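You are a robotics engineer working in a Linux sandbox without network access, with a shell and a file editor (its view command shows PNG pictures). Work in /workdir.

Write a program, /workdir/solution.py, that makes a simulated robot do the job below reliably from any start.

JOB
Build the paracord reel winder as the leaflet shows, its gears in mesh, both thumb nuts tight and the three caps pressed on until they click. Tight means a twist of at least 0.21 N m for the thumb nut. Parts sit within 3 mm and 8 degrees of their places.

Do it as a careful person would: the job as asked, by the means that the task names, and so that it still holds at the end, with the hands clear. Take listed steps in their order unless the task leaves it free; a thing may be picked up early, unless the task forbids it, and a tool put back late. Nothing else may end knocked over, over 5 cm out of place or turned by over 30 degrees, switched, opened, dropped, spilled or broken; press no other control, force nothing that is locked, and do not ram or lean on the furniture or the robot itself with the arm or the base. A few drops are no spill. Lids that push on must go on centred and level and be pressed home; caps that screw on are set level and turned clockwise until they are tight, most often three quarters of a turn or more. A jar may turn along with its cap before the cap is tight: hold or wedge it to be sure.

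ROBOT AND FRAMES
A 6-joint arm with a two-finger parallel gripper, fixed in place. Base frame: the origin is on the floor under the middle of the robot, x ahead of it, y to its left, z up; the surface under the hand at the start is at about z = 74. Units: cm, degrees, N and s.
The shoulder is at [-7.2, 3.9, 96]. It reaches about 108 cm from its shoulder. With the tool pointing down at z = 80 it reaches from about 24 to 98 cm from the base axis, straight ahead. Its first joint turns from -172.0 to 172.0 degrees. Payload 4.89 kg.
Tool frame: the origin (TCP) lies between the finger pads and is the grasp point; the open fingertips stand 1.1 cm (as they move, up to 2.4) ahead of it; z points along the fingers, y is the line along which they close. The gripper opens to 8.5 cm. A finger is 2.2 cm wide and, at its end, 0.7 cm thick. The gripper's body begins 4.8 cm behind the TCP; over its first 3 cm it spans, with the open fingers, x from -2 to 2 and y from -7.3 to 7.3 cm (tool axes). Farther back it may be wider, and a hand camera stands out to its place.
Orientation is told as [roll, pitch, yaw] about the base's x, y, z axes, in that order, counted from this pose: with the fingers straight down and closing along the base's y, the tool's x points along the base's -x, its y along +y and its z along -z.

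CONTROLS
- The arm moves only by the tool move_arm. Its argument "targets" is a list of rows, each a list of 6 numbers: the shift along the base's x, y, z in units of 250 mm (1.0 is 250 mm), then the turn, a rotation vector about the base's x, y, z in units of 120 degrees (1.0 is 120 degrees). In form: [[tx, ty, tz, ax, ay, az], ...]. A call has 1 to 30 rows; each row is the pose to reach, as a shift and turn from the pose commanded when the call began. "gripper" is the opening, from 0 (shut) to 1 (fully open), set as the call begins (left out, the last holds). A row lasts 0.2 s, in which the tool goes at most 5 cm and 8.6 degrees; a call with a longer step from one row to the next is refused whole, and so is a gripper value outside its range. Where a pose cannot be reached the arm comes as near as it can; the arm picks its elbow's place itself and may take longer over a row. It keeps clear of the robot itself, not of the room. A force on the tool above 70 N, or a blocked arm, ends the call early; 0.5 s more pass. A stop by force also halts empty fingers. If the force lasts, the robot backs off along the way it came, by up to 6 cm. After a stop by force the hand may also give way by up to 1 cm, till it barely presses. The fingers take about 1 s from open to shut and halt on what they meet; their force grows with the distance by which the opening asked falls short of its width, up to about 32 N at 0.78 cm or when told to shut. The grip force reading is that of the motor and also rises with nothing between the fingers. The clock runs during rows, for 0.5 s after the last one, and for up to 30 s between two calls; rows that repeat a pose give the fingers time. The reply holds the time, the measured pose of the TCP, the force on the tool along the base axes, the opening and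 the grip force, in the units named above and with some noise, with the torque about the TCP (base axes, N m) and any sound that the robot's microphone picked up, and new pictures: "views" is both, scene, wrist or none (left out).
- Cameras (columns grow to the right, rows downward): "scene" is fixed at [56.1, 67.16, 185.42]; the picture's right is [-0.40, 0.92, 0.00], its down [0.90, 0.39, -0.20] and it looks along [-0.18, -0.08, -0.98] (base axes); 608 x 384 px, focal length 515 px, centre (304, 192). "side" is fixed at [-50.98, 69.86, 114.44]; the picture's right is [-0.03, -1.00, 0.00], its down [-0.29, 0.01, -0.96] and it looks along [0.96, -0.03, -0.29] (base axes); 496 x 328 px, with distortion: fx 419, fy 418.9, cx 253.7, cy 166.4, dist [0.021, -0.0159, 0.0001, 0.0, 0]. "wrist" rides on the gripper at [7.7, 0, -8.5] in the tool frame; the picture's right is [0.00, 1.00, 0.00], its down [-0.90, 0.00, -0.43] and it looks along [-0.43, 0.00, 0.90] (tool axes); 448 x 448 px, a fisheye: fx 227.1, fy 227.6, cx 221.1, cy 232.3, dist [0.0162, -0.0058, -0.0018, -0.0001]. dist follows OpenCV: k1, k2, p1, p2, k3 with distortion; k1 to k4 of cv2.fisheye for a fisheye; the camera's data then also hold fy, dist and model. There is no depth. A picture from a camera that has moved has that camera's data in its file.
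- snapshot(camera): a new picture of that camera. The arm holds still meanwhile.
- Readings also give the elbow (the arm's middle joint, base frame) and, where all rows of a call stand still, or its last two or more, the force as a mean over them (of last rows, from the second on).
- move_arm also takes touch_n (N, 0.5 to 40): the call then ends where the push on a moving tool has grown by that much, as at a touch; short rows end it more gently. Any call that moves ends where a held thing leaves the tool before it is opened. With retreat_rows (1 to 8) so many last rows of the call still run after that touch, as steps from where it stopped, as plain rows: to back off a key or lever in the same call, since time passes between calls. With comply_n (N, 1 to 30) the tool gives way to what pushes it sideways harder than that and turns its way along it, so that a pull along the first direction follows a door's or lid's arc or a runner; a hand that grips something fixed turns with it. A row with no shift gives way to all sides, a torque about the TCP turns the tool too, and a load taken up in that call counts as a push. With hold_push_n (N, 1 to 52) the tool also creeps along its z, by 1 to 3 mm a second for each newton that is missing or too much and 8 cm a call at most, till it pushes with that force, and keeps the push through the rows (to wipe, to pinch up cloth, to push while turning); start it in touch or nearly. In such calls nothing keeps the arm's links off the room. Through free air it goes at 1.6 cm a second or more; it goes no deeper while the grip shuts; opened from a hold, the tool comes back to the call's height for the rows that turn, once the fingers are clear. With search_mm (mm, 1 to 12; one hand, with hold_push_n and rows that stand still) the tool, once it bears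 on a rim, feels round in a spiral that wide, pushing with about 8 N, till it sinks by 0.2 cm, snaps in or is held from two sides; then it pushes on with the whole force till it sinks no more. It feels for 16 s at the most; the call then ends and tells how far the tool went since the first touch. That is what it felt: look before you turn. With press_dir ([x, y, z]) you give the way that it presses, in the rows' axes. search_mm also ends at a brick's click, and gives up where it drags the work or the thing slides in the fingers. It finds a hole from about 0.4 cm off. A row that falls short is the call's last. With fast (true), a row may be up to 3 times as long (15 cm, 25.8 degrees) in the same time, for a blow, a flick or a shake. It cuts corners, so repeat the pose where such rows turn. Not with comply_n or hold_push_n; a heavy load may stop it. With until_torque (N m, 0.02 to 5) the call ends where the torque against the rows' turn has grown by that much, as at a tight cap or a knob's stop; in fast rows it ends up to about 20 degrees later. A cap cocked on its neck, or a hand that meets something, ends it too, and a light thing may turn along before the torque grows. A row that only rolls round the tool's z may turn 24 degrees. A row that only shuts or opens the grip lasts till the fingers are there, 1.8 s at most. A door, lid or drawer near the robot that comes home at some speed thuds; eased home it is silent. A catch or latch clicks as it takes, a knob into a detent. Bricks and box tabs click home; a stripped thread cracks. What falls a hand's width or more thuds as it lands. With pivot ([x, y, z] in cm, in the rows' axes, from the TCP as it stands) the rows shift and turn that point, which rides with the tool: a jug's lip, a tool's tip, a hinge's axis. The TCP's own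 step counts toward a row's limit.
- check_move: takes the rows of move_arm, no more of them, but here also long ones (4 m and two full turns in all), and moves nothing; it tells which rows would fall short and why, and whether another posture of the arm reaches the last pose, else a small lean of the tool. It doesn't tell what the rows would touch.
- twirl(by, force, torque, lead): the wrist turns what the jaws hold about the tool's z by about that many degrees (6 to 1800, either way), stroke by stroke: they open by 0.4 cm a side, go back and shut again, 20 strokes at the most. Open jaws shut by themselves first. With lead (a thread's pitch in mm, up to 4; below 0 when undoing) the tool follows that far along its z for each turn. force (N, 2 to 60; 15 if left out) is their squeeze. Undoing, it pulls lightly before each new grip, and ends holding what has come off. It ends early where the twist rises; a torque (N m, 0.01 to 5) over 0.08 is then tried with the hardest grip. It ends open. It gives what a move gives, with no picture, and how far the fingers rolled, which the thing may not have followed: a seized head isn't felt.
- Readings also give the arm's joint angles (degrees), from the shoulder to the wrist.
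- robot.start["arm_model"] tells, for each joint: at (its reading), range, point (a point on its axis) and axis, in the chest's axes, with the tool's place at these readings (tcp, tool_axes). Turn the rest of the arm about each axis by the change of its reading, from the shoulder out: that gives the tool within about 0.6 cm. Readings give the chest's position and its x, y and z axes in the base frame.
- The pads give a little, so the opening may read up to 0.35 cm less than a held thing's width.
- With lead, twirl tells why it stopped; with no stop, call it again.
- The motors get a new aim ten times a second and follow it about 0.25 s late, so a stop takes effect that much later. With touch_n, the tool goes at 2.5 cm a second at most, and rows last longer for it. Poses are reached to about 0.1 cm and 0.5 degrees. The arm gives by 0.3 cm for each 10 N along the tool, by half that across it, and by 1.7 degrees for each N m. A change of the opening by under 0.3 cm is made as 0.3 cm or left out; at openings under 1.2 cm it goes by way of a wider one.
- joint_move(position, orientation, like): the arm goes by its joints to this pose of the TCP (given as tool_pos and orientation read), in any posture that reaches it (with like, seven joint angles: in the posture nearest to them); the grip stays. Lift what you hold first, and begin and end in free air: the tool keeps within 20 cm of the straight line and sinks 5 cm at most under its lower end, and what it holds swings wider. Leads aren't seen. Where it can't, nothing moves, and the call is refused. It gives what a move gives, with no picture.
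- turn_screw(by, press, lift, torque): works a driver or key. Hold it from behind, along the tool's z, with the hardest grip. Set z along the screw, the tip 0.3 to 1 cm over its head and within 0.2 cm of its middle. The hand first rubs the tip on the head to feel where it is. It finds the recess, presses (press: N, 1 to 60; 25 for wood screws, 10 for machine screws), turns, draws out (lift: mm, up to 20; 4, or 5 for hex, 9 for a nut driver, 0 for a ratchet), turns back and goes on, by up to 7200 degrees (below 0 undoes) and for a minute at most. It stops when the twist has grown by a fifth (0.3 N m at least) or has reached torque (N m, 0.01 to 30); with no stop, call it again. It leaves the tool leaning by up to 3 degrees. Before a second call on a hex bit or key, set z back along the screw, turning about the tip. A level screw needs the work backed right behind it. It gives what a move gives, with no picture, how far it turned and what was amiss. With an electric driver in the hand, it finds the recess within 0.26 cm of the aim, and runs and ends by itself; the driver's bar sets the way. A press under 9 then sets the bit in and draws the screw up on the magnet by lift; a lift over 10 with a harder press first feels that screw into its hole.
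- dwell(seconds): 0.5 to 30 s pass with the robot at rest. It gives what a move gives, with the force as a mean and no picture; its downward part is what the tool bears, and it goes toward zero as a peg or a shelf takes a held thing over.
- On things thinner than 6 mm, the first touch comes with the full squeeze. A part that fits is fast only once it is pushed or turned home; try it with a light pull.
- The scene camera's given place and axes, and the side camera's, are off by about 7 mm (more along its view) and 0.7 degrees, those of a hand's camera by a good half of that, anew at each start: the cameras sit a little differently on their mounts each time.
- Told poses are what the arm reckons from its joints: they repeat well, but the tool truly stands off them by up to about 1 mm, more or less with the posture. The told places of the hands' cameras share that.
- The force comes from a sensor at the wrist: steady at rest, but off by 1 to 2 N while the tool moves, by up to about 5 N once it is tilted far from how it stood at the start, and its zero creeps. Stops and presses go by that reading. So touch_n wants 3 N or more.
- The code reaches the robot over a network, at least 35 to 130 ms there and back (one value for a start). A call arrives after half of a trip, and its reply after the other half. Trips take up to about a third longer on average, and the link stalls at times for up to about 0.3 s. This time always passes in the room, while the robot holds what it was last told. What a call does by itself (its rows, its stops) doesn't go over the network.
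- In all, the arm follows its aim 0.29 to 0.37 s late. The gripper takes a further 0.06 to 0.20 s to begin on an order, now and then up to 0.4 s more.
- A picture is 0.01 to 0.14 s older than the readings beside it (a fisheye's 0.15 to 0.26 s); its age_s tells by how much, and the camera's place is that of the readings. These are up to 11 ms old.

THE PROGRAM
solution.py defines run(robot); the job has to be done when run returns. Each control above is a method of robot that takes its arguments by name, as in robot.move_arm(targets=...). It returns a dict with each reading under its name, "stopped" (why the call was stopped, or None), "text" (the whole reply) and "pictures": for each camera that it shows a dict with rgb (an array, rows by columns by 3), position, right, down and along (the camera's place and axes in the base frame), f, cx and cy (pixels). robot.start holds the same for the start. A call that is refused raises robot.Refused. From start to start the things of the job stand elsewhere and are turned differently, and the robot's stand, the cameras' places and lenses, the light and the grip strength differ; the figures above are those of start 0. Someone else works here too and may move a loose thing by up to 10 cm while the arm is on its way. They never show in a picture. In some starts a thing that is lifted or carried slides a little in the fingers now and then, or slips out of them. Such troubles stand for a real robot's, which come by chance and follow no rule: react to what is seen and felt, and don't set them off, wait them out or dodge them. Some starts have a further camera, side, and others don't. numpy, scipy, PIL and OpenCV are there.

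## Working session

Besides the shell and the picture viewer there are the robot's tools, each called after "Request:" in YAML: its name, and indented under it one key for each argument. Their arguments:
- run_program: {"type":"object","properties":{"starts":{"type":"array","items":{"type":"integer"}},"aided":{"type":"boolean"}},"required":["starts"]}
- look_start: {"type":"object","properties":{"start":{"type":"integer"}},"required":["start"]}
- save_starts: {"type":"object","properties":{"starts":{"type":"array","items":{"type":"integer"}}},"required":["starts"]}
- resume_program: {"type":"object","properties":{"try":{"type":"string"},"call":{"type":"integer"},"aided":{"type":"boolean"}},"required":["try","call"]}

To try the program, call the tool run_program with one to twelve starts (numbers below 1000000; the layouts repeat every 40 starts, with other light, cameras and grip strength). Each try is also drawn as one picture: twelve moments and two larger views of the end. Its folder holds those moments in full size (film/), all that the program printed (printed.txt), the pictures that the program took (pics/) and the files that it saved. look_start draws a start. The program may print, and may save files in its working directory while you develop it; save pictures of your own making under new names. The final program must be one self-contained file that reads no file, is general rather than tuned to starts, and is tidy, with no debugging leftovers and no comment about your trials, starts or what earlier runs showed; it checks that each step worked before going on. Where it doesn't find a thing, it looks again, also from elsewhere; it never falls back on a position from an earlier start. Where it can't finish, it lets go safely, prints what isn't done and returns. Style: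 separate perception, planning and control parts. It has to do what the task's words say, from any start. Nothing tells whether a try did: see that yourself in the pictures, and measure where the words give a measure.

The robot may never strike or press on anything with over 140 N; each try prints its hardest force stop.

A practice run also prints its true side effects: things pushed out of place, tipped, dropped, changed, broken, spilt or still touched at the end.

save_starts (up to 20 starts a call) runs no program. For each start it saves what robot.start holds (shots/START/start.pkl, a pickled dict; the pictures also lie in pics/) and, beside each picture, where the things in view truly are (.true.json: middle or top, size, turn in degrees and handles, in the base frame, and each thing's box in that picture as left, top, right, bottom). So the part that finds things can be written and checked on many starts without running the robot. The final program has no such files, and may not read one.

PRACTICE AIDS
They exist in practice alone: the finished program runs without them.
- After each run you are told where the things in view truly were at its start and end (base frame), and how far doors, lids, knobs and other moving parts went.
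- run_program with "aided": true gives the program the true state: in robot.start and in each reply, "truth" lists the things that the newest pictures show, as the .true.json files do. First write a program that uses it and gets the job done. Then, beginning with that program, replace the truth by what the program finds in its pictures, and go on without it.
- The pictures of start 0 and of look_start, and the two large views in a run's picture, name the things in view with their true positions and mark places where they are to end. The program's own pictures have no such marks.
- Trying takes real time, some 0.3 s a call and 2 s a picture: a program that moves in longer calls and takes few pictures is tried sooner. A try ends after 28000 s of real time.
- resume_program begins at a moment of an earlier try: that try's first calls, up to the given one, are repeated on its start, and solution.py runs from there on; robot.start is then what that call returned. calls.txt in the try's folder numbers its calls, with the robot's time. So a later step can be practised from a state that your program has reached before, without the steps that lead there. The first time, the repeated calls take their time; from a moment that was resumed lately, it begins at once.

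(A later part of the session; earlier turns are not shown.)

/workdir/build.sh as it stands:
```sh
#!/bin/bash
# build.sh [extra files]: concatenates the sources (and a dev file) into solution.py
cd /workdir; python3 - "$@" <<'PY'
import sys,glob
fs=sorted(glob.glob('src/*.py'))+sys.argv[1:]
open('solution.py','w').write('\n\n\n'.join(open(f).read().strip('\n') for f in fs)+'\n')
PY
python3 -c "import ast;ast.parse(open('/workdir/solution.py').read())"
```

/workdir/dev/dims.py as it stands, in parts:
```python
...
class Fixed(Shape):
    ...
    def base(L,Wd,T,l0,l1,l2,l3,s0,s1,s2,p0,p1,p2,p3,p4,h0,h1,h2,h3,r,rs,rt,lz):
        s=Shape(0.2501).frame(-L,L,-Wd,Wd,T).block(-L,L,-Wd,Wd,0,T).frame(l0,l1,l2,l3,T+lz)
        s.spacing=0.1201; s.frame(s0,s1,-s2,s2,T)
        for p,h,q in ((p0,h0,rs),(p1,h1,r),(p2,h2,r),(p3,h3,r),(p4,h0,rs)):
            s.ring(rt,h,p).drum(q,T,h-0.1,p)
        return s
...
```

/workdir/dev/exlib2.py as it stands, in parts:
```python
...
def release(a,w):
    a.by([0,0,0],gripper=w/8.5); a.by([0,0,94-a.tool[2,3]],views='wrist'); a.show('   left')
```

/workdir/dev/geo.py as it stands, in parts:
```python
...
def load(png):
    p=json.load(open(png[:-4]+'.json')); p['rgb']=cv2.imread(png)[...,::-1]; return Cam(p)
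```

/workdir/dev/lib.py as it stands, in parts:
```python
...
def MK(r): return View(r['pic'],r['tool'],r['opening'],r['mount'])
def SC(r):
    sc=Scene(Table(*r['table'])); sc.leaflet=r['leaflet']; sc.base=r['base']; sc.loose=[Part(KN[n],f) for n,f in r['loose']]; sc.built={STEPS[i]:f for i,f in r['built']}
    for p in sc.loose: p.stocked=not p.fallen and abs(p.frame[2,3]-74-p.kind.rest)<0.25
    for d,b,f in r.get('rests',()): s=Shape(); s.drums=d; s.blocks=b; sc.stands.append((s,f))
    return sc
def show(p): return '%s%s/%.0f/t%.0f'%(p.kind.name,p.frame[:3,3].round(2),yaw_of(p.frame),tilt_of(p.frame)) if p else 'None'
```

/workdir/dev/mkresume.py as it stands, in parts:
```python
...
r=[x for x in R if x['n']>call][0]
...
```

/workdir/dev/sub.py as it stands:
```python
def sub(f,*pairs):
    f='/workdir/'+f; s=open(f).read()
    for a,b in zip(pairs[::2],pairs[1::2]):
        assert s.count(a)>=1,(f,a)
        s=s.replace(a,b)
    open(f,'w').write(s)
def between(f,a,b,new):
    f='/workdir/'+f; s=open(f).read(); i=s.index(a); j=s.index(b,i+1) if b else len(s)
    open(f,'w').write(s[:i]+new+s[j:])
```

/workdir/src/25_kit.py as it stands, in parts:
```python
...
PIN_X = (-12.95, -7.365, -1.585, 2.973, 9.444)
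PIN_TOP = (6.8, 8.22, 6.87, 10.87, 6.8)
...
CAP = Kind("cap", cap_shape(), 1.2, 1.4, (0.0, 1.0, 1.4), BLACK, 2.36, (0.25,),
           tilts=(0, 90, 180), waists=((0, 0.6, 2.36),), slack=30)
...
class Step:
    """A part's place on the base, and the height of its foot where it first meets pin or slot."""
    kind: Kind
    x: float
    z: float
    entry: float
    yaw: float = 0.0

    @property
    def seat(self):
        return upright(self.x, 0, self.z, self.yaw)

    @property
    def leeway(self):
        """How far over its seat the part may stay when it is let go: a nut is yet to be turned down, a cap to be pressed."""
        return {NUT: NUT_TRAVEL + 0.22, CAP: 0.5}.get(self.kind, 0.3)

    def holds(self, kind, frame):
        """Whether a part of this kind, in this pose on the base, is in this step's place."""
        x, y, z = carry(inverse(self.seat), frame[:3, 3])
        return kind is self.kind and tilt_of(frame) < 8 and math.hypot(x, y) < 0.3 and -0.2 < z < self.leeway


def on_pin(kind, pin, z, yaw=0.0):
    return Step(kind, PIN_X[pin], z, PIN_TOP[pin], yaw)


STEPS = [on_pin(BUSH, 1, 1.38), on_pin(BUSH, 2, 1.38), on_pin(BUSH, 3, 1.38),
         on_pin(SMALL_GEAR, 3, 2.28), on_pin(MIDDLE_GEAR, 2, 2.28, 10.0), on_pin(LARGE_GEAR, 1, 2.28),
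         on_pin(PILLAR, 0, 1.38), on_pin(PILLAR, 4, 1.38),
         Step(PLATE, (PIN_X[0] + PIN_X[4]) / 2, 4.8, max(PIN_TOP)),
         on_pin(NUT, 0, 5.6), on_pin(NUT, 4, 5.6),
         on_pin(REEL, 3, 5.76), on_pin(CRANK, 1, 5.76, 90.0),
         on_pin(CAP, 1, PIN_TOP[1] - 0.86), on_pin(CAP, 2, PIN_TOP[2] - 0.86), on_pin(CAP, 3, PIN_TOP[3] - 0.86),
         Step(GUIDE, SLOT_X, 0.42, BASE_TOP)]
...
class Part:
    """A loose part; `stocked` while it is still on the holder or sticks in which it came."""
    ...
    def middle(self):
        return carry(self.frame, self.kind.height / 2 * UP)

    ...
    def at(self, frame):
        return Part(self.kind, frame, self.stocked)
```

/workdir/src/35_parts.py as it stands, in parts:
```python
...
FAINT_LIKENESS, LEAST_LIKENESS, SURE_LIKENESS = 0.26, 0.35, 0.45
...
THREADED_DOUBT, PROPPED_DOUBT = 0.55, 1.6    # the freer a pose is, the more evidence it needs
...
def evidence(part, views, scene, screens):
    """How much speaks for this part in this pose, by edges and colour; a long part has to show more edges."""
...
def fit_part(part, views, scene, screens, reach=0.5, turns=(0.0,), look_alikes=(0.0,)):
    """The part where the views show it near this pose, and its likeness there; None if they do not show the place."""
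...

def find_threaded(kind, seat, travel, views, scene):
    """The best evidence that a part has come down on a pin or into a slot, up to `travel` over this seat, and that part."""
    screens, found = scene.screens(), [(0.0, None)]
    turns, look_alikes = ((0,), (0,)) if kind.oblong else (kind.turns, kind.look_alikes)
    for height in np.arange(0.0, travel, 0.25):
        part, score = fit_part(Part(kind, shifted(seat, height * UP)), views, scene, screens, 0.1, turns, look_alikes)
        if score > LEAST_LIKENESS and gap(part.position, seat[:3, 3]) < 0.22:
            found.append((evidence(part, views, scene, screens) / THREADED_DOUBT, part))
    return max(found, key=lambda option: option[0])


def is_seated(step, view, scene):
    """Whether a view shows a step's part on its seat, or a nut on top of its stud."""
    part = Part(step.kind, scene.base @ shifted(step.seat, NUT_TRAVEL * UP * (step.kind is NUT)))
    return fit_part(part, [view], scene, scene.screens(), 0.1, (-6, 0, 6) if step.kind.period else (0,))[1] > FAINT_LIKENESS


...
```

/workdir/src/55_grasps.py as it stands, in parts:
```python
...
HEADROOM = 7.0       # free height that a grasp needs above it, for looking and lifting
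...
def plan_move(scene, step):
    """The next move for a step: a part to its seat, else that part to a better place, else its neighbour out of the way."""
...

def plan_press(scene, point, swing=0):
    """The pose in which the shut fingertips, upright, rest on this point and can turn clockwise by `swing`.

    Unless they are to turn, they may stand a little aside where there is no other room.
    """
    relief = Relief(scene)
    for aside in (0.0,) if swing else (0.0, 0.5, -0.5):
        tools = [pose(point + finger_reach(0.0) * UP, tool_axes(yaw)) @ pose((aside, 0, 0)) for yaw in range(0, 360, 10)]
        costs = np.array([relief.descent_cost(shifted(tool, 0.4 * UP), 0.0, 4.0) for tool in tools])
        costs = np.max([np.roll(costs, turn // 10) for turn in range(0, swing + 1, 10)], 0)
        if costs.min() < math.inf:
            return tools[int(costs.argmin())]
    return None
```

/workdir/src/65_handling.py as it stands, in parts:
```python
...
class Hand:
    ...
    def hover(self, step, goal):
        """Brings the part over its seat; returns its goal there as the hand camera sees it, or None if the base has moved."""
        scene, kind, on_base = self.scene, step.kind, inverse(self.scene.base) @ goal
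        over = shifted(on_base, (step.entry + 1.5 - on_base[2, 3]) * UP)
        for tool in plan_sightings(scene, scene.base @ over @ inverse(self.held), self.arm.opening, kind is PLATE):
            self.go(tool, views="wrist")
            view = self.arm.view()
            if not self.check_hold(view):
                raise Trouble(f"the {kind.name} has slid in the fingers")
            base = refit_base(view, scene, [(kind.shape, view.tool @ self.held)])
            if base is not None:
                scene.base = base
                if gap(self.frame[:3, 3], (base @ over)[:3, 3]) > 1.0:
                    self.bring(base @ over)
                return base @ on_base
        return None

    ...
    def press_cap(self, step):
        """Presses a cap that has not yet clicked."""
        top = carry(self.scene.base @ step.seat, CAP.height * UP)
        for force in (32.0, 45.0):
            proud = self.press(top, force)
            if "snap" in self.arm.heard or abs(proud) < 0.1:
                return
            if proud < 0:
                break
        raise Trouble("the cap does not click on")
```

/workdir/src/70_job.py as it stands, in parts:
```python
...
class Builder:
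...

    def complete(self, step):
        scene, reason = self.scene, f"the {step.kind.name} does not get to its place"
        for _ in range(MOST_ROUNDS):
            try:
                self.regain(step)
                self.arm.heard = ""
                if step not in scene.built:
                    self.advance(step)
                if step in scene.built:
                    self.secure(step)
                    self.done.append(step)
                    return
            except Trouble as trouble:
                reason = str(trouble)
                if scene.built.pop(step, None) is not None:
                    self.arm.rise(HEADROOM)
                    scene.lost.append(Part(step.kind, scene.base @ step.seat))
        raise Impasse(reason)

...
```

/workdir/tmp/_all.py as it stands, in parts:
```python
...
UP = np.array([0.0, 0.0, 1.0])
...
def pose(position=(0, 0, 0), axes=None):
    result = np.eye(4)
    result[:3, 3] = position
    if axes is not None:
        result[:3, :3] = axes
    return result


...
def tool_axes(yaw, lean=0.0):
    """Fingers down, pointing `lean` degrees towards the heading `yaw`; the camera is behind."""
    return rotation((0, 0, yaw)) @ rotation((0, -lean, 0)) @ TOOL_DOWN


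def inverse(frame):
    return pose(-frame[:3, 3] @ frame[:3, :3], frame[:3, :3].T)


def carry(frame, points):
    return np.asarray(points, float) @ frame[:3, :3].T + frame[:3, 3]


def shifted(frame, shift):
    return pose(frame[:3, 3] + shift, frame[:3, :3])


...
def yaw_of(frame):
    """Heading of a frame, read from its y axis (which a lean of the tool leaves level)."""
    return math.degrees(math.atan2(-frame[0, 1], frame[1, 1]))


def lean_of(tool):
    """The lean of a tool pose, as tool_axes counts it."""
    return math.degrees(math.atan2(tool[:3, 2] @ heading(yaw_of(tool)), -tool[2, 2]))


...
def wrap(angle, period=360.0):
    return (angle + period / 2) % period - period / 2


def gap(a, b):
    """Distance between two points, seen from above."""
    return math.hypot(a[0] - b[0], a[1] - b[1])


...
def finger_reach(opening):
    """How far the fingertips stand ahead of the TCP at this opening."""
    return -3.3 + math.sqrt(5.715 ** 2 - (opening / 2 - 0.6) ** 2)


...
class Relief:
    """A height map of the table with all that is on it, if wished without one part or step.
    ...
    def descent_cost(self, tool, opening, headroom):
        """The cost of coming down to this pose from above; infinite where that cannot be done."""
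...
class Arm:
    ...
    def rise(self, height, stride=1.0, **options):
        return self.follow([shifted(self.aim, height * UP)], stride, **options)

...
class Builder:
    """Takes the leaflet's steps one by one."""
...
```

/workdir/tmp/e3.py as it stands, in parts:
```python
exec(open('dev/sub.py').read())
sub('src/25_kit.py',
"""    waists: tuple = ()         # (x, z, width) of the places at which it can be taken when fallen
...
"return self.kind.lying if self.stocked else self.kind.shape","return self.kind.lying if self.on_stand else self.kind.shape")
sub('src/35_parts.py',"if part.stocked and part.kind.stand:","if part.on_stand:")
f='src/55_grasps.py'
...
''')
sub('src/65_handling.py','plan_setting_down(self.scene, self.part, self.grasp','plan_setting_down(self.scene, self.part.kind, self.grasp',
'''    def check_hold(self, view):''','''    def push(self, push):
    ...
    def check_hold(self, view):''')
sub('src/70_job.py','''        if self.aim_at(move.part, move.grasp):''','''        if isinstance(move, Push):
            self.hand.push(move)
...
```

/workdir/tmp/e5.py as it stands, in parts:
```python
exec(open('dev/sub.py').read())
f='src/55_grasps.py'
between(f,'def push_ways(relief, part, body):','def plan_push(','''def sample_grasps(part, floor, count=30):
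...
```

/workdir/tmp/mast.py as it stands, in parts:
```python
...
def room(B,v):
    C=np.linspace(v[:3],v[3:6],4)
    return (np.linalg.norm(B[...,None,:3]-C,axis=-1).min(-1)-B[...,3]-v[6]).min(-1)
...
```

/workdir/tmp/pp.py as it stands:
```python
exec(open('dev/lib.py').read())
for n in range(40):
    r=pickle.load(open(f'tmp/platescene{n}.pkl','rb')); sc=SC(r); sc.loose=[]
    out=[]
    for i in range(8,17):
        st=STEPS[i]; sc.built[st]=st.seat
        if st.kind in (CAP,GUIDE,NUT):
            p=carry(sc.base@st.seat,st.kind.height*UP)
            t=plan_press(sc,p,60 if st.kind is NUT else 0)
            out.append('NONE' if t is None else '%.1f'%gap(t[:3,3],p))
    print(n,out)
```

View /workdir/tmp/k1.png

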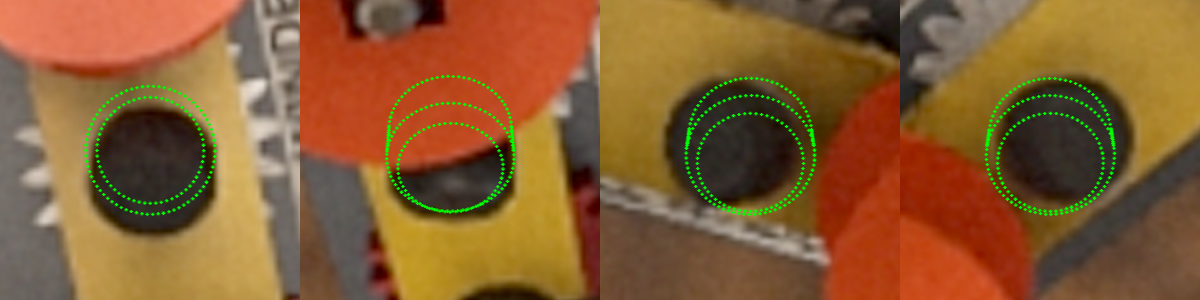

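```bash
cd /workdir && python3 - <<'EOF'
exec(open('dev/sub.py').read())
sub('src/25_kit.py',
'''    """A part's place on the base, and the height of its foot where it first meets pin or slot."""
    kind: Kind
    x: float
    z: float
    entry: float
    yaw: float = 0.0
''','''    """A part's place on the base."""
    kind: Kind
    x: float
    z: float
    entry: float         # the height of its foot where it first meets pin or slot
    yaw: float = 0.0
    berth: float = 0.0   # how far along the base it keeps aside on its way down, to pass a tall neighbour
''',
'''def on_pin(kind, pin, z, yaw=0.0):
    return Step(kind, PIN_X[pin], z, PIN_TOP[pin], yaw)''','''def on_pin(kind, pin, z, yaw=0.0, berth=0.0):
    return Step(kind, PIN_X[pin], z, PIN_TOP[pin], yaw, berth)''',
'on_pin(CAP, 2, PIN_TOP[2] - 0.86)','on_pin(CAP, 2, PIN_TOP[2] - 0.86, berth=-1.0)')
sub('src/65_handling.py',
'over = shifted(on_base, (step.entry + 1.5 - on_base[2, 3]) * UP)','over = shifted(on_base, (step.berth, 0.0, step.entry + 1.5 - on_base[2, 3]))',
'for force in (32.0, 45.0):','for force in (32.0, 40.0):')
between('src/55_grasps.py','def plan_press(',None,'''def plan_press(scene, point, swing=0):
    """The pose in which the shut fingertips, upright, rest on this point and can turn clockwise by `swing`.

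    Unless they are to turn, they may stand a little aside for more room.
    """
    relief, options = Relief(scene), []
    for aside in (0.0,) if swing else (0.0, 0.5, -0.5):
        tools = [pose(point + finger_reach(0.0) * UP, tool_axes(yaw)) @ pose((aside, 0, 0)) for yaw in range(0, 360, 10)]
        costs = np.array([relief.descent_cost(shifted(tool, 0.4 * UP), 0.0, 4.0) for tool in tools])
        costs = np.max([np.roll(costs, turn // 10) for turn in range(0, swing + 1, 10)], 0)
        options.append((costs.min() + 2 * abs(aside), tools[int(costs.argmin())]))
    cost, tool = min(options, key=lambda option: option[0])
    return tool if cost < math.inf else None
''')
between('src/35_parts.py','def find_threaded(','def is_seated(','''def find_threaded(kind, seat, travel, views, scene):
    """The best evidence that a part has come down on a pin or into a slot, up to `travel` over this seat, and that part.

    A cap may also be perched on top of its pin, off the middle.
    """
    screens, found = scene.screens(), [(0.0, None)]
    turns, look_alikes = ((0,), (0,)) if kind.oblong else (kind.turns, kind.look_alikes)
    options = [(height, 0.22, THREADED_DOUBT) for height in np.arange(0.0, travel, 0.25)] + [(travel, 0.8, 1.0)] * (kind is CAP)
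    for height, play, doubt in options:
        part, score = fit_part(Part(kind, shifted(seat, height * UP)), views, scene, screens, round(play / 2, 1), turns, look_alikes)
        if score > LEAST_LIKENESS and gap(part.position, seat[:3, 3]) < play:
            found.append((evidence(part, views, scene, screens) / doubt, part))
    return max(found, key=lambda option: option[0])


''')
sub('src/70_job.py','''                reason = str(trouble)
                if scene.built.pop(step, None) is not None:
                    self.arm.rise(HEADROOM)
                    scene.lost.append(Part(step.kind, scene.base @ step.seat))
''','''                reason = str(trouble)
                self.doubt(step)
''','''    def complete(self, step):
''','''    def doubt(self, step):
        """After a mishap: what was thought to be on the seat, or is missing and may be in the way there, counts as lost."""
        scene, seat = self.scene, self.scene.base @ step.seat
        scene.lost += [part.at(seat) for part in scene.missing if part.kind is step.kind]
        scene.missing = [part for part in scene.missing if part.kind is not step.kind]
        if scene.built.pop(step, None) is not None:
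            self.arm.rise(HEADROOM)
            scene.lost.append(Part(step.kind, seat))

    def complete(self, step):
''')
EOF
cat > tmp/k4.py <<'EOF'
exec(open('dev/lib.py').read())
R=[r for r in pickle.load(open('runs/047_start157/rec.pkl','rb')) if 368<r['n']<378]
V_=[MK(r) for r in R]; sc=SC(R[0]); st=STEPS[14]; seat=sc.base@st.seat
s,p=find_threaded(CAP,seat,st.entry-st.z,V_,sc); print(s,carry(inverse(seat),p.position), st.holds(CAP,inverse(sc.base)@p.frame))
sc.loose=[p]; m=plan_move(sc,st); print(type(m).__name__,m.to_seat,m.grasp.cost,m.release.cost,lean_of(m.grasp.tool),wrap(yaw_of(m.grasp.tool)-yaw_of(sc.base)))
# false positives: bare pin 3 in these views, and pin 1 with its cap ignored
for i in (15,):
    st=STEPS[i]; s,p=find_threaded(CAP,sc.base@st.seat,st.entry-st.z,V_,sc); print('bare',i,s,p and show(p))
EOF
OMP_NUM_THREADS=1 python3 tmp/k4.py; OMP_NUM_THREADS=1 python3 tmp/pp.py | awk '{$1="";print}' | sort | uniq -c; cat dev/mkresume.py; grep -n "complete (cap@-7.4)\|complete (crank" runs/047_start157/log.txt
```

```text
48.09466407846764 [-0.401  0.031  0.86 ] False
Move True 0.7 0.7000000000000163 0.0 -179.99999999999022
bare 15 0.0 None
     40  ['0.0', '0.0', '0.0', '0.5', '0.0', '0.0']
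# mkresume.py RUN CALL NDONE : writes tmp/resume.py, which restores the scene of that moment
import sys,pickle,base64,glob
run,call,ndone=sys.argv[1],int(sys.argv[2]),int(sys.argv[3])
R=pickle.load(open(glob.glob('/workdir/runs/'+run)[0]+'/rec.pkl','rb'))
r=[x for x in R if x['n']>call][0]
st={k:r[k] for k in('table','leaflet','base','loose','built','rests','mount')}
print(r['n'],r['caller'],[k for k,_ in r['loose']],len(r['built']))
open('/workdir/tmp/resume.py','w').write('''
import base64
_st=pickle.loads(base64.b64decode(%r))
def _lookout_init(s,arm):
    s.arm=arm; s.scene=sc=Scene(Table(*_st['table'])); sc.leaflet=_st['leaflet']; sc.base=_st['base']; arm.mount=_st['mount']
    K={s.kind.name:s.kind for s in STEPS}
    sc.loose=[Part(K[k],f,tilt_of(f)<1) for k,f in _st['loose']]
    sc.built={STEPS[i]:f for i,f in _st['built']}
    for d,b,f in _st['rests']:
        sh=Shape(); sh.drums,sh.blocks=d,b; sc.stands.append((sh,f))
Lookout.__init__=_lookout_init
Builder.get_ready=lambda s:None
_complete=Builder.complete
def _c(s,step):
    if STEPS.index(step)<%d: s.done.append(step)
    else: _complete(s,step)
Builder.complete=_c
'''%(base64.b64encode(pickle.dumps(st)).decode(),ndone))
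171:   complete (crank@-7.4) -> None t888 #332 F-0.3 w4.04  
183:   complete (cap@-7.4) -> None t921 #345 F-0.5 w3.40  
```

```bash
cd /workdir && sed -n 362,367p runs/047_start157/calls.txt | cut -c1-110; python3 dev/mkresume.py 047_start157 368 14 && cat >> tmp/resume.py <<'EOF'
def _ready(s):
    s.arm.rise(HEADROOM); s.scene.lost.append(Part(CAP, s.scene.base @ STEPS[14].seat))
Builder.get_ready=_ready
EOF
./build.sh dev/dbg.py tmp/resume.py
```

```text
362 960.1 s move_arm
363 965.0 s move_arm
364 966.6 s move_arm
365 967.8 s move_arm
366 969.4 s move_arm
367 971.9 s move_arm
370 look_at ['cord guide', 'cap'] 14
```

Request:
resume_program:
  try: "047_start157"
  call: 364

```text
start 157: the program ran to its end; ended at 1200 s after 89 calls; force stops 0; side effects: none; picture: runs/048_start157/film.png
truly, at the start (base frame, cm): winder base middle [60.2, 59.3, 79.4], turned -48.0 degrees; shaft bush middle [28.0, 73.8, 74.4], turned 171.0 degrees; large gear middle [24.6, 65.9, 76.3], turned 123.0 degrees; shaft bush middle [34.5, 64.3, 74.4], turned 122.0 degrees; middle gear middle [30.6, 81.5, 75.2], turned -65.0 degrees; shaft bush middle [21.1, 77.7, 74.4], turned -99.0 degrees; small gear middle [44.8, 89.2, 76.3], turned -142.0 degrees; pillar middle [39.5, 80.4, 75.7], turned -172.0 degrees; pillar middle [43.2, 60.3, 75.7], turned 40.0 degrees; bridge plate middle [44.7, 46.4, 75.6], turned -45.0 degrees; crank middle [51.0, 52.3, 76.0], turned -174.0 degrees; winder reel middle [74.9, 30.9, 76.0], turned -12.0 degrees; cord guide middle [84.0, 35.4, 78.9], turned -59.0 degrees; shaft cap middle [54.0, 31.0, 74.7], turned 50.0 degrees; shaft cap middle [60.3, 42.5, 74.7], turned 3.0 degrees; shaft cap middle [79.3, 24.5, 74.7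], turned -156.0 degrees
truly, at the end (base frame, cm): winder base middle [60.2, 59.3, 79.4], turned -48.0 degrees; shaft bush middle [59.2, 60.4, 75.8], turned 172.0 degrees; large gear middle [55.3, 64.7, 78.6], turned 132.0 degrees; shaft bush middle [55.3, 64.8, 75.8], turned 123.0 degrees; middle gear middle [59.2, 60.4, 77.5], turned -58.0 degrees; shaft bush middle [62.3, 57.1, 75.8], turned -103.0 degrees; small gear middle [62.3, 57.0, 78.6], turned -139.0 degrees; pillar middle [51.5, 68.9, 77.1], turned -170.0 degrees; pillar middle [66.5, 52.2, 77.1], turned 42.0 degrees; bridge plate middle [59.1, 60.6, 79.2], turned -48.0 degrees; crank middle [54.1, 63.7, 81.8], turned 42.0 degrees; winder reel middle [62.3, 57.0, 81.8], turned -49.0 degrees; cord guide middle [69.2, 49.3, 78.8], turned -48.0 degrees; shaft cap middle [55.3, 64.7, 82.1], turned 52.0 degrees; shaft cap middle [59.2, 60.5, 80.7], turned 5.0 degrees; shaft cap middle [62.2, 57.1, 84.7], turned -175.0 degrees
grip 26.0 done 17 sim 1200 real 150 calls 89 cap0; cap has slid in fingers#28; set_down; cap0
```

```bash
cd /workdir && cut -c1-160 runs/048_start157/log.txt | grep -v "find_fallen\|find_propped\|refit\|recognise" | head -34; python3 dev/mkresume.py 047_start157 345 14; ./build.sh dev/dbg.py tmp/resume.py
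```

```text
   find_threaded  -> (49.28,cap[59.04 60.84 80.98]/-48.1)  
   search (cap[59.27 60.51 80.12]/-48.1,cap@-1.6) -> cap[59.04 60.84 80.98]/-48.1 t1022 #21 F0.0 w8.48  (29s)
   plan_move  -> (cap[59.04 60.84 80.98]/-48.1,G[c0.7 lean0 yaw-48 o4.4],R[c0.7 [59.27 60.51 80.12]/-48.1],True)  
   aim_at  -> True t1030 #23 F0.0 w4.40  
   fit_held  -> [ 0.   -0.02  2.65]/-0.1  
   take  -> None t1038 #27 F-0.5 w2.36  foot[-2.29  0.07  8.8 ] 
   fit_held  -> None  
  ! hover the cap has slid in the fingers #28
   doubt  -> None t1040 #28 F0.0 w2.36  foot[-2.55 -0.03  8.35] 
   sink (3.05,5.00,0.30) -> False t1052 #32 F1.0 w2.36 S foot[ 19.29 -16.72   1.06] 
   set_down  -> None t1056 #34 F-0.5 w3.36  
   get_free  -> None t1056 #34 F-0.5 w3.36  
   search (cap[60.75 33.8  75.17]/-59.8,cap@-1.6) -> cap[61.11 33.07 74.11]/-0.0 t1082 #44 F0.0 w8.50  (21s)
   plan_move  -> (cap[61.11 33.07 74.11]/-0.0,G[c0.0 lean0 yaw130 o4.4],R[c0.7 [59.27 60.51 80.12]/1.9],True)  
   aim_at  -> True t1092 #46 F0.0 w4.32  
   fit_held  -> [-0.08  0.02  2.63]/129.9  
   take  -> None t1100 #50 F-0.4 w2.36  foot[ 19.89 -17.     2.01] 
   fit_held  -> [-0.07  0.02  2.63]/129.9  
   hover  -> [59.25 60.49 80.12]/1.8 t1105 #51 F0.0 w2.36  foot[-2.61  0.    8.35] 
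   sink (1.11,10.00,0.20) -> False t1110 #53 F10.5 w2.36 S foot[-1.67  0.01  6.73] 
   give_way () -> None t1112 #54 F5.3 w2.36  foot[-1.69 -0.    6.16] 
   heard snap #55
   sink (0.10,10.00,0.20) -> True t1114 #55 F9.1 w2.36  foot[-1.75 -0.04  6.1 ] 
   lower  -> None t1114 #55 F9.1 w2.36  foot[-1.75 -0.04  6.1 ] 
   complete (cap@-1.6) -> None t1119 #58 F-0.5 w3.40  (96s)
   plan_move  -> (cap[79.42 24.46 74.11]/0.0,G[c3.4 lean20 yaw-40 o4.4],R[c0.0 [62.29 57.1  84.12]/-18.2],True)  
   aim_at  -> True t1127 #61 F0.0 w4.40  
   fit_held  -> [ 0.63 -0.01  2.81]/-38.0/t160  
   take  -> None t1135 #65 F-0.6 w2.40  foot[38.81 -9.09  1.97] 
   fit_held  -> [ 0.56 -0.01  2.83]/-38.0/t160  
   hover  -> [62.33 57.1  84.12]/-18.2 t1141 #66 F0.0 w2.40  foot[ 2.99  0.   12.34] 
   sink (1.09,10.00,0.20) -> True t1146 #68 F4.7 w2.40  foot[ 3.07 -0.04 10.14] 
   lower  -> None t1146 #68 F4.7 w2.40  foot[ 3.07 -0.04 10.14] 
   heard snap #69
347 aim_at ['cord guide', 'cap', 'cap'] 14
```

Request:
resume_program:
  try: "047_start157"
  call: 345

```text
start 157: the program ran to its end; ended at 1040 s after 46 calls; force stops 0; side effects: none; picture: runs/049_start157/film.png
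truly, at the start (base frame, cm): winder base middle [60.2, 59.3, 79.4], turned -48.0 degrees; shaft bush middle [28.0, 73.8, 74.4], turned 171.0 degrees; large gear middle [24.6, 65.9, 76.3], turned 123.0 degrees; shaft bush middle [34.5, 64.3, 74.4], turned 122.0 degrees; middle gear middle [30.6, 81.5, 75.2], turned -65.0 degrees; shaft bush middle [21.1, 77.7, 74.4], turned -99.0 degrees; small gear middle [44.8, 89.2, 76.3], turned -142.0 degrees; pillar middle [39.5, 80.4, 75.7], turned -172.0 degrees; pillar middle [43.2, 60.3, 75.7], turned 40.0 degrees; bridge plate middle [44.7, 46.4, 75.6], turned -45.0 degrees; crank middle [51.0, 52.3, 76.0], turned -174.0 degrees; winder reel middle [74.9, 30.9, 76.0], turned -12.0 degrees; cord guide middle [84.0, 35.4, 78.9], turned -59.0 degrees; shaft cap middle [54.0, 31.0, 74.7], turned 50.0 degrees; shaft cap middle [60.3, 42.5, 74.7], turned 3.0 degrees; shaft cap middle [79.3, 24.5, 74.7], turned -156.0 degrees
truly, at the end (base frame, cm): winder base middle [60.2, 59.3, 79.4], turned -48.0 degrees; shaft bush middle [59.2, 60.4, 75.8], turned 172.0 degrees; large gear middle [55.3, 64.7, 78.6], turned 132.0 degrees; shaft bush middle [55.3, 64.8, 75.8], turned 123.0 degrees; middle gear middle [59.2, 60.4, 77.5], turned -58.0 degrees; shaft bush middle [62.3, 57.1, 75.8], turned -103.0 degrees; small gear middle [62.2, 57.1, 78.6], turned -138.0 degrees; pillar middle [51.5, 68.9, 77.1], turned -170.0 degrees; pillar middle [66.5, 52.2, 77.1], turned 42.0 degrees; bridge plate middle [59.1, 60.6, 79.2], turned -48.0 degrees; crank middle [54.1, 63.7, 81.8], turned 42.0 degrees; winder reel middle [62.2, 57.1, 81.8], turned -48.0 degrees; cord guide middle [69.2, 49.3, 78.8], turned -48.0 degrees; shaft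 cap middle [55.3, 64.7, 82.1], turned 52.0 degrees; shaft cap middle [59.2, 60.5, 80.7], turned 5.0 degrees; shaft cap middle [62.2, 57.1, 84.7], turned -175.0 degrees
grip 26.1 done 17 sim 1040 real 75 calls 46
```

```bash
cd /workdir && ls && cat build.sh && wc -l src/*.py && tail -40 runs/049_start157/log.txt
```

```text
bak
build.sh
dev
pics
runs
shots
solution.py
src
start0
tmp
#!/bin/bash
# build.sh [extra files]: concatenates the sources (and a dev file) into solution.py
cd /workdir; python3 - "$@" <<'PY'
import sys,glob
fs=sorted(glob.glob('src/*.py'))+sys.argv[1:]
open('solution.py','w').write('\n\n\n'.join(open(f).read().strip('\n') for f in fs)+'\n')
PY
python3 -c "import ast;ast.parse(open('/workdir/solution.py').read())"
    17 src/00_head.py
    86 src/10_geometry.py
    54 src/15_gripper.py
   311 src/20_camera.py
   230 src/25_kit.py
   144 src/30_site.py
   435 src/35_parts.py
   190 src/50_planning.py
   341 src/55_grasps.py
   150 src/60_control.py
   377 src/65_handling.py
   159 src/70_job.py
  2494 total
   plan_move  -> (cap[60.31 42.48 74.11]/0.0,G[c0.0 lean0 yaw130 o4.4],R[c2.7 [59.28 60.55 80.12]/1.9],True)  
   aim_at  -> True t930 #2 F0.0 w4.40  
   fit_held  -> [-0.07  0.01  2.61]/129.8  
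   take  -> None t938 #6 F-0.6 w2.36  foot[ 12.44 -11.27   2.03] 
   fit_held  -> [-0.05 -0.01  2.61]/129.8  
   refit_base  -> [60.29 59.34 74.11]/-48.1  
   hover  -> [59.23 60.52 80.12]/1.9 t942 #7 F0.0 w2.36  foot[-2.58  0.07  8.4 ] 
   sink (1.13,10.00,0.20) -> True t947 #9 F2.7 w2.36  foot[-1.63  0.02  6.19] 
   lower  -> None t947 #9 F2.7 w2.36  foot[-1.63  0.02  6.19] 
   heard snap #10
   sink (0.80,16.00,0.10) -> True t950 #10 F16.3 w2.36  foot[-1.64 -0.03  6.03] 
   complete (cap@-1.6) -> None t955 #13 F-0.1 w3.40  (24s)
   plan_move  -> (cap[79.42 24.46 74.11]/0.0,G[c3.4 lean20 yaw-40 o4.4],R[c0.0 [62.27 57.13 84.12]/-18.1],True)  
   aim_at  -> True t964 #16 F0.0 w4.40  
   fit_held  -> [ 0.55 -0.01  2.84]/-38.1/t160  
   take  -> None t972 #20 F-0.6 w2.40  foot[38.91 -9.08  2.  ] 
   fit_held  -> [ 0.58 -0.01  2.83]/-38.1/t160  
   refit_base  -> [60.34 59.35 74.11]/-48.3  
   hover  -> [62.31 57.13 84.12]/-18.3 t978 #21 F0.0 w2.40  foot[ 2.91 -0.03 12.4 ] 
   sink (1.11,10.00,0.20) -> False t982 #23 F9.9 w2.40 S foot[ 3.01  0.01 10.63] 
   give_way () -> None t985 #24 F4.4 w2.40  foot[ 3.08 -0.09 10.1 ] 
   sink (0.04,10.00,0.20) -> True t986 #25 F2.3 w2.40  foot[ 3.08 -0.09 10.1 ] 
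   lower  -> None t986 #25 F2.3 w2.40  foot[ 3.08 -0.09 10.1 ] 
   heard snap #26
   sink (0.80,16.00,0.10) -> True t989 #26 F15.5 w2.40  foot[ 3.14 -0.09  9.95] 
   complete (cap@3.0) -> None t994 #29 F-0.5 w3.36  (26s)
   plan_move  -> (cord guide[84.15 35.43 74.56]/-58.9,G[c5.1 lean20 yaw21 o2.9],R[c0.7 [69.28 49.32 74.53]/-48.3],True)  
   aim_at  -> True t1004 #31 F0.0 w2.96  
   fit_held  -> [2.5  0.04 8.18]/79.1/t160  
   take  -> None t1012 #35 F-0.0 w0.96  foot[33.76  1.89  2.41] 
   fit_held  -> [2.54 0.03 8.17]/79.1/t160  
   refit_base  -> [60.32 59.29 74.11]/-48.1  
   hover  -> [69.29 49.29 74.53]/-48.1 t1016 #36 F0.0 w0.96  foot[13.33  0.    2.87] 
   sink (1.35,5.00,0.08) -> True t1023 #38 F2.0 w0.96  foot[13.4   0.04  0.34] 
   lower  -> None t1023 #38 F2.0 w0.96  foot[13.4   0.04  0.34] 
   sink (2.54,8.00,0.15) -> False t1035 #43 F1.3 w0.00 S 
   touch  -> -0.10 t1035 #43 F1.3 w0.00 S 
   seat_guide  -> None t1036 #44 F-1.0 w0.00  
   complete (cord guide@13.4) -> None t1036 #44 F-1.0 w0.00  (22s)
   withdraw  -> None t1040 #46 F0.0 w8.50  
```

```bash
cd /workdir && cp -r src bak/src_050 && ./build.sh && wc solution.py && cat src/00_head.py src/70_job.py
```

```text
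  2516  15471 126313 solution.py
"""Builds the paracord reel winder as its leaflet shows.

Perception finds the table, the leaflet, the base and the loose parts by fitting their edges and
colours to the pictures.  Planning picks grasps and paths that the arm reaches without touching
anything.  Control moves the arm and feels each part home.  The job ties them together.
"""

import contextlib
import copy
import functools
import itertools
import math
from dataclasses import dataclass

import cv2
import numpy as np
from scipy.spatial.transform import Rotation
# ----------------------------------------------------------------------------------------------
# The job
# ----------------------------------------------------------------------------------------------

MOST_ROUNDS = 20     # for one step


class Builder:
    """Takes the leaflet's steps one by one."""

    def __init__(self, robot):
        self.arm = Arm(robot)
        self.lookout = Lookout(self.arm)
        self.scene = self.lookout.scene
        self.hand = Hand(self.arm, self.scene)
        self.base_moved = False
        self.done = []

    def get_ready(self):
        """Finds everything, and feels for the base's height, on which all else rests."""
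        scene = self.scene
        close = self.lookout.survey()
        proud = self.hand.press(carry(scene.base, (*BASE_TOUCH, BASE_TOP)), 6.0)
        scene.raise_all(proud)
        self.lookout.calibrate(close)

    def aim_at(self, part, grasp):
        """Looks at the part from over its grasp and corrects both; tells whether the grasp still holds good."""
        self.hand.go(shifted(grasp.tool, HEADROOM * UP), grasp.opening, "wrist")
        view = self.arm.view()
        if not self.lookout.review(view):
            return False
        look_alikes = (0,) if part.fallen else part.kind.look_alikes
        seen, _ = fit_part(part, [view], self.scene, self.scene.screens(part), 0.3, look_alikes=look_alikes)
        if seen is None:
            return True
        moved, change = gap(seen.position, part.position), seen.frame @ inverse(part.frame)
        grasp.tool, part.frame = change @ grasp.tool, seen.frame
        return moved < 0.4 and abs(yaw_of(change)) < 10

    def advance(self, step):
        """Moves one part for this step: to its seat if it can, else to a better place on the table."""
        move = plan_move(self.scene, step)
        if move is None:
            raise Impasse(f"the hand cannot get at the {step.kind.name}")
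        if isinstance(move, Push):
            self.hand.push(move)
        elif self.aim_at(move.part, move.grasp):
            self.hand.take(move.part, move.grasp)
            if move.to_seat:
                self.install(step, move.release)
            else:
                self.hand.set_down(move.release)

    def install(self, step, release):
        """Sets the held part on its seat and sees that it stays there; the caps and the guide are felt for later."""
        arm, hand, scene = self.arm, self.hand, self.scene
        goal = hand.hover(step, release.frame)
        if goal is None:
            self.base_moved = True
            raise Trouble("the base is not where it was")
        hand.lower(step, goal)
        if step.kind is CAP and "snap" not in arm.heard:
            arm.sink(0.8, 16.0, 0.1)
        hand.let_go(release.opening, "wrist")
        if step.kind in (CAP, GUIDE) or is_seated(step, arm.view(), scene):
            scene.lost.pop()
            scene.built[step] = step.seat

    def secure(self, step):
        """Does what a part needs once it is on its seat."""
        if step.kind is PLATE:
            self.hand.seat_plate(step)
        elif step.kind is NUT:
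            self.hand.screw_down(step)
        elif step.kind is CAP and "snap" not in self.arm.heard:
            self.hand.press_cap(step)
        elif step.kind is GUIDE:
            self.hand.seat_guide(step)

    def find_lost(self, step):
        """Looks for each part that is not known to be in its place; that of this step may turn out to be on its seat."""
        scene = self.scene
        while scene.lost:
            part = self.lookout.search(scene.lost[0], step)
            lost = scene.lost.pop(0)
            if part is None:
                scene.missing.append(lost)
            elif step.holds(part.kind, inverse(scene.base) @ part.frame):
                scene.built[step] = step.seat
            else:
                scene.loose.append(part)

    def regain(self, step):
        """Empties the hand and brings the scene up to date; a missing part is looked for again once it is needed."""
        scene = self.scene
        if self.hand.part:
            self.hand.get_free()
        if self.base_moved:
            self.lookout.relocate_base()
            self.base_moved = False
        for _ in range(2):
            self.find_lost(step)
            if step in scene.built or any(part.kind is step.kind for part in scene.loose):
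                return
            scene.lost, scene.missing = scene.missing, []
        raise Impasse(f"a {step.kind.name} is not to be found")

    def doubt(self, step):
        """After a mishap: what was thought to be on the seat, or is missing and may be in the way there, counts as lost."""
        scene, seat = self.scene, self.scene.base @ step.seat
        scene.lost += [part.at(seat) for part in scene.missing if part.kind is step.kind]
        scene.missing = [part for part in scene.missing if part.kind is not step.kind]
        if scene.built.pop(step, None) is not None:
            self.arm.rise(HEADROOM)
            scene.lost.append(Part(step.kind, seat))

    def complete(self, step):
        scene, reason = self.scene, f"the {step.kind.name} does not get to its place"
        for _ in range(MOST_ROUNDS):
            try:
                self.regain(step)
                self.arm.heard = ""
                if step not in scene.built:
                    self.advance(step)
                if step in scene.built:
                    self.secure(step)
                    self.done.append(step)
                    return
            except Trouble as trouble:
                reason = str(trouble)
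                self.doubt(step)
        raise Impasse(reason)

    def withdraw(self):
        """Sets down whatever is in the hand and takes the hand clear of the work."""
        with contextlib.suppress(Trouble, Impasse):
            if self.hand.part:
                self.hand.get_free()
        with contextlib.suppress(Trouble):
            if self.hand.part:
                self.arm.sink(self.arm.tool[2, 3] - self.scene.table.z, 5.0, 0.4)
                self.hand.let_go(self.hand.grasp.width + 1.0)
            if self.scene.base is not None:
                self.lookout.look_at(self.scene.base[:3, 3], 36.0, 24.0)


def run(robot):
    builder = None
    try:
        builder = Builder(robot)
        builder.get_ready()
        for step in STEPS:
            builder.complete(step)
    except (Trouble, Impasse) as reason:
        left = [step.kind.name for step in STEPS if builder is None or step not in builder.done]
        print(f"Stopped because {reason}. Not fitted: {', '.join(left)}.")
    if builder:
        builder.withdraw()
```

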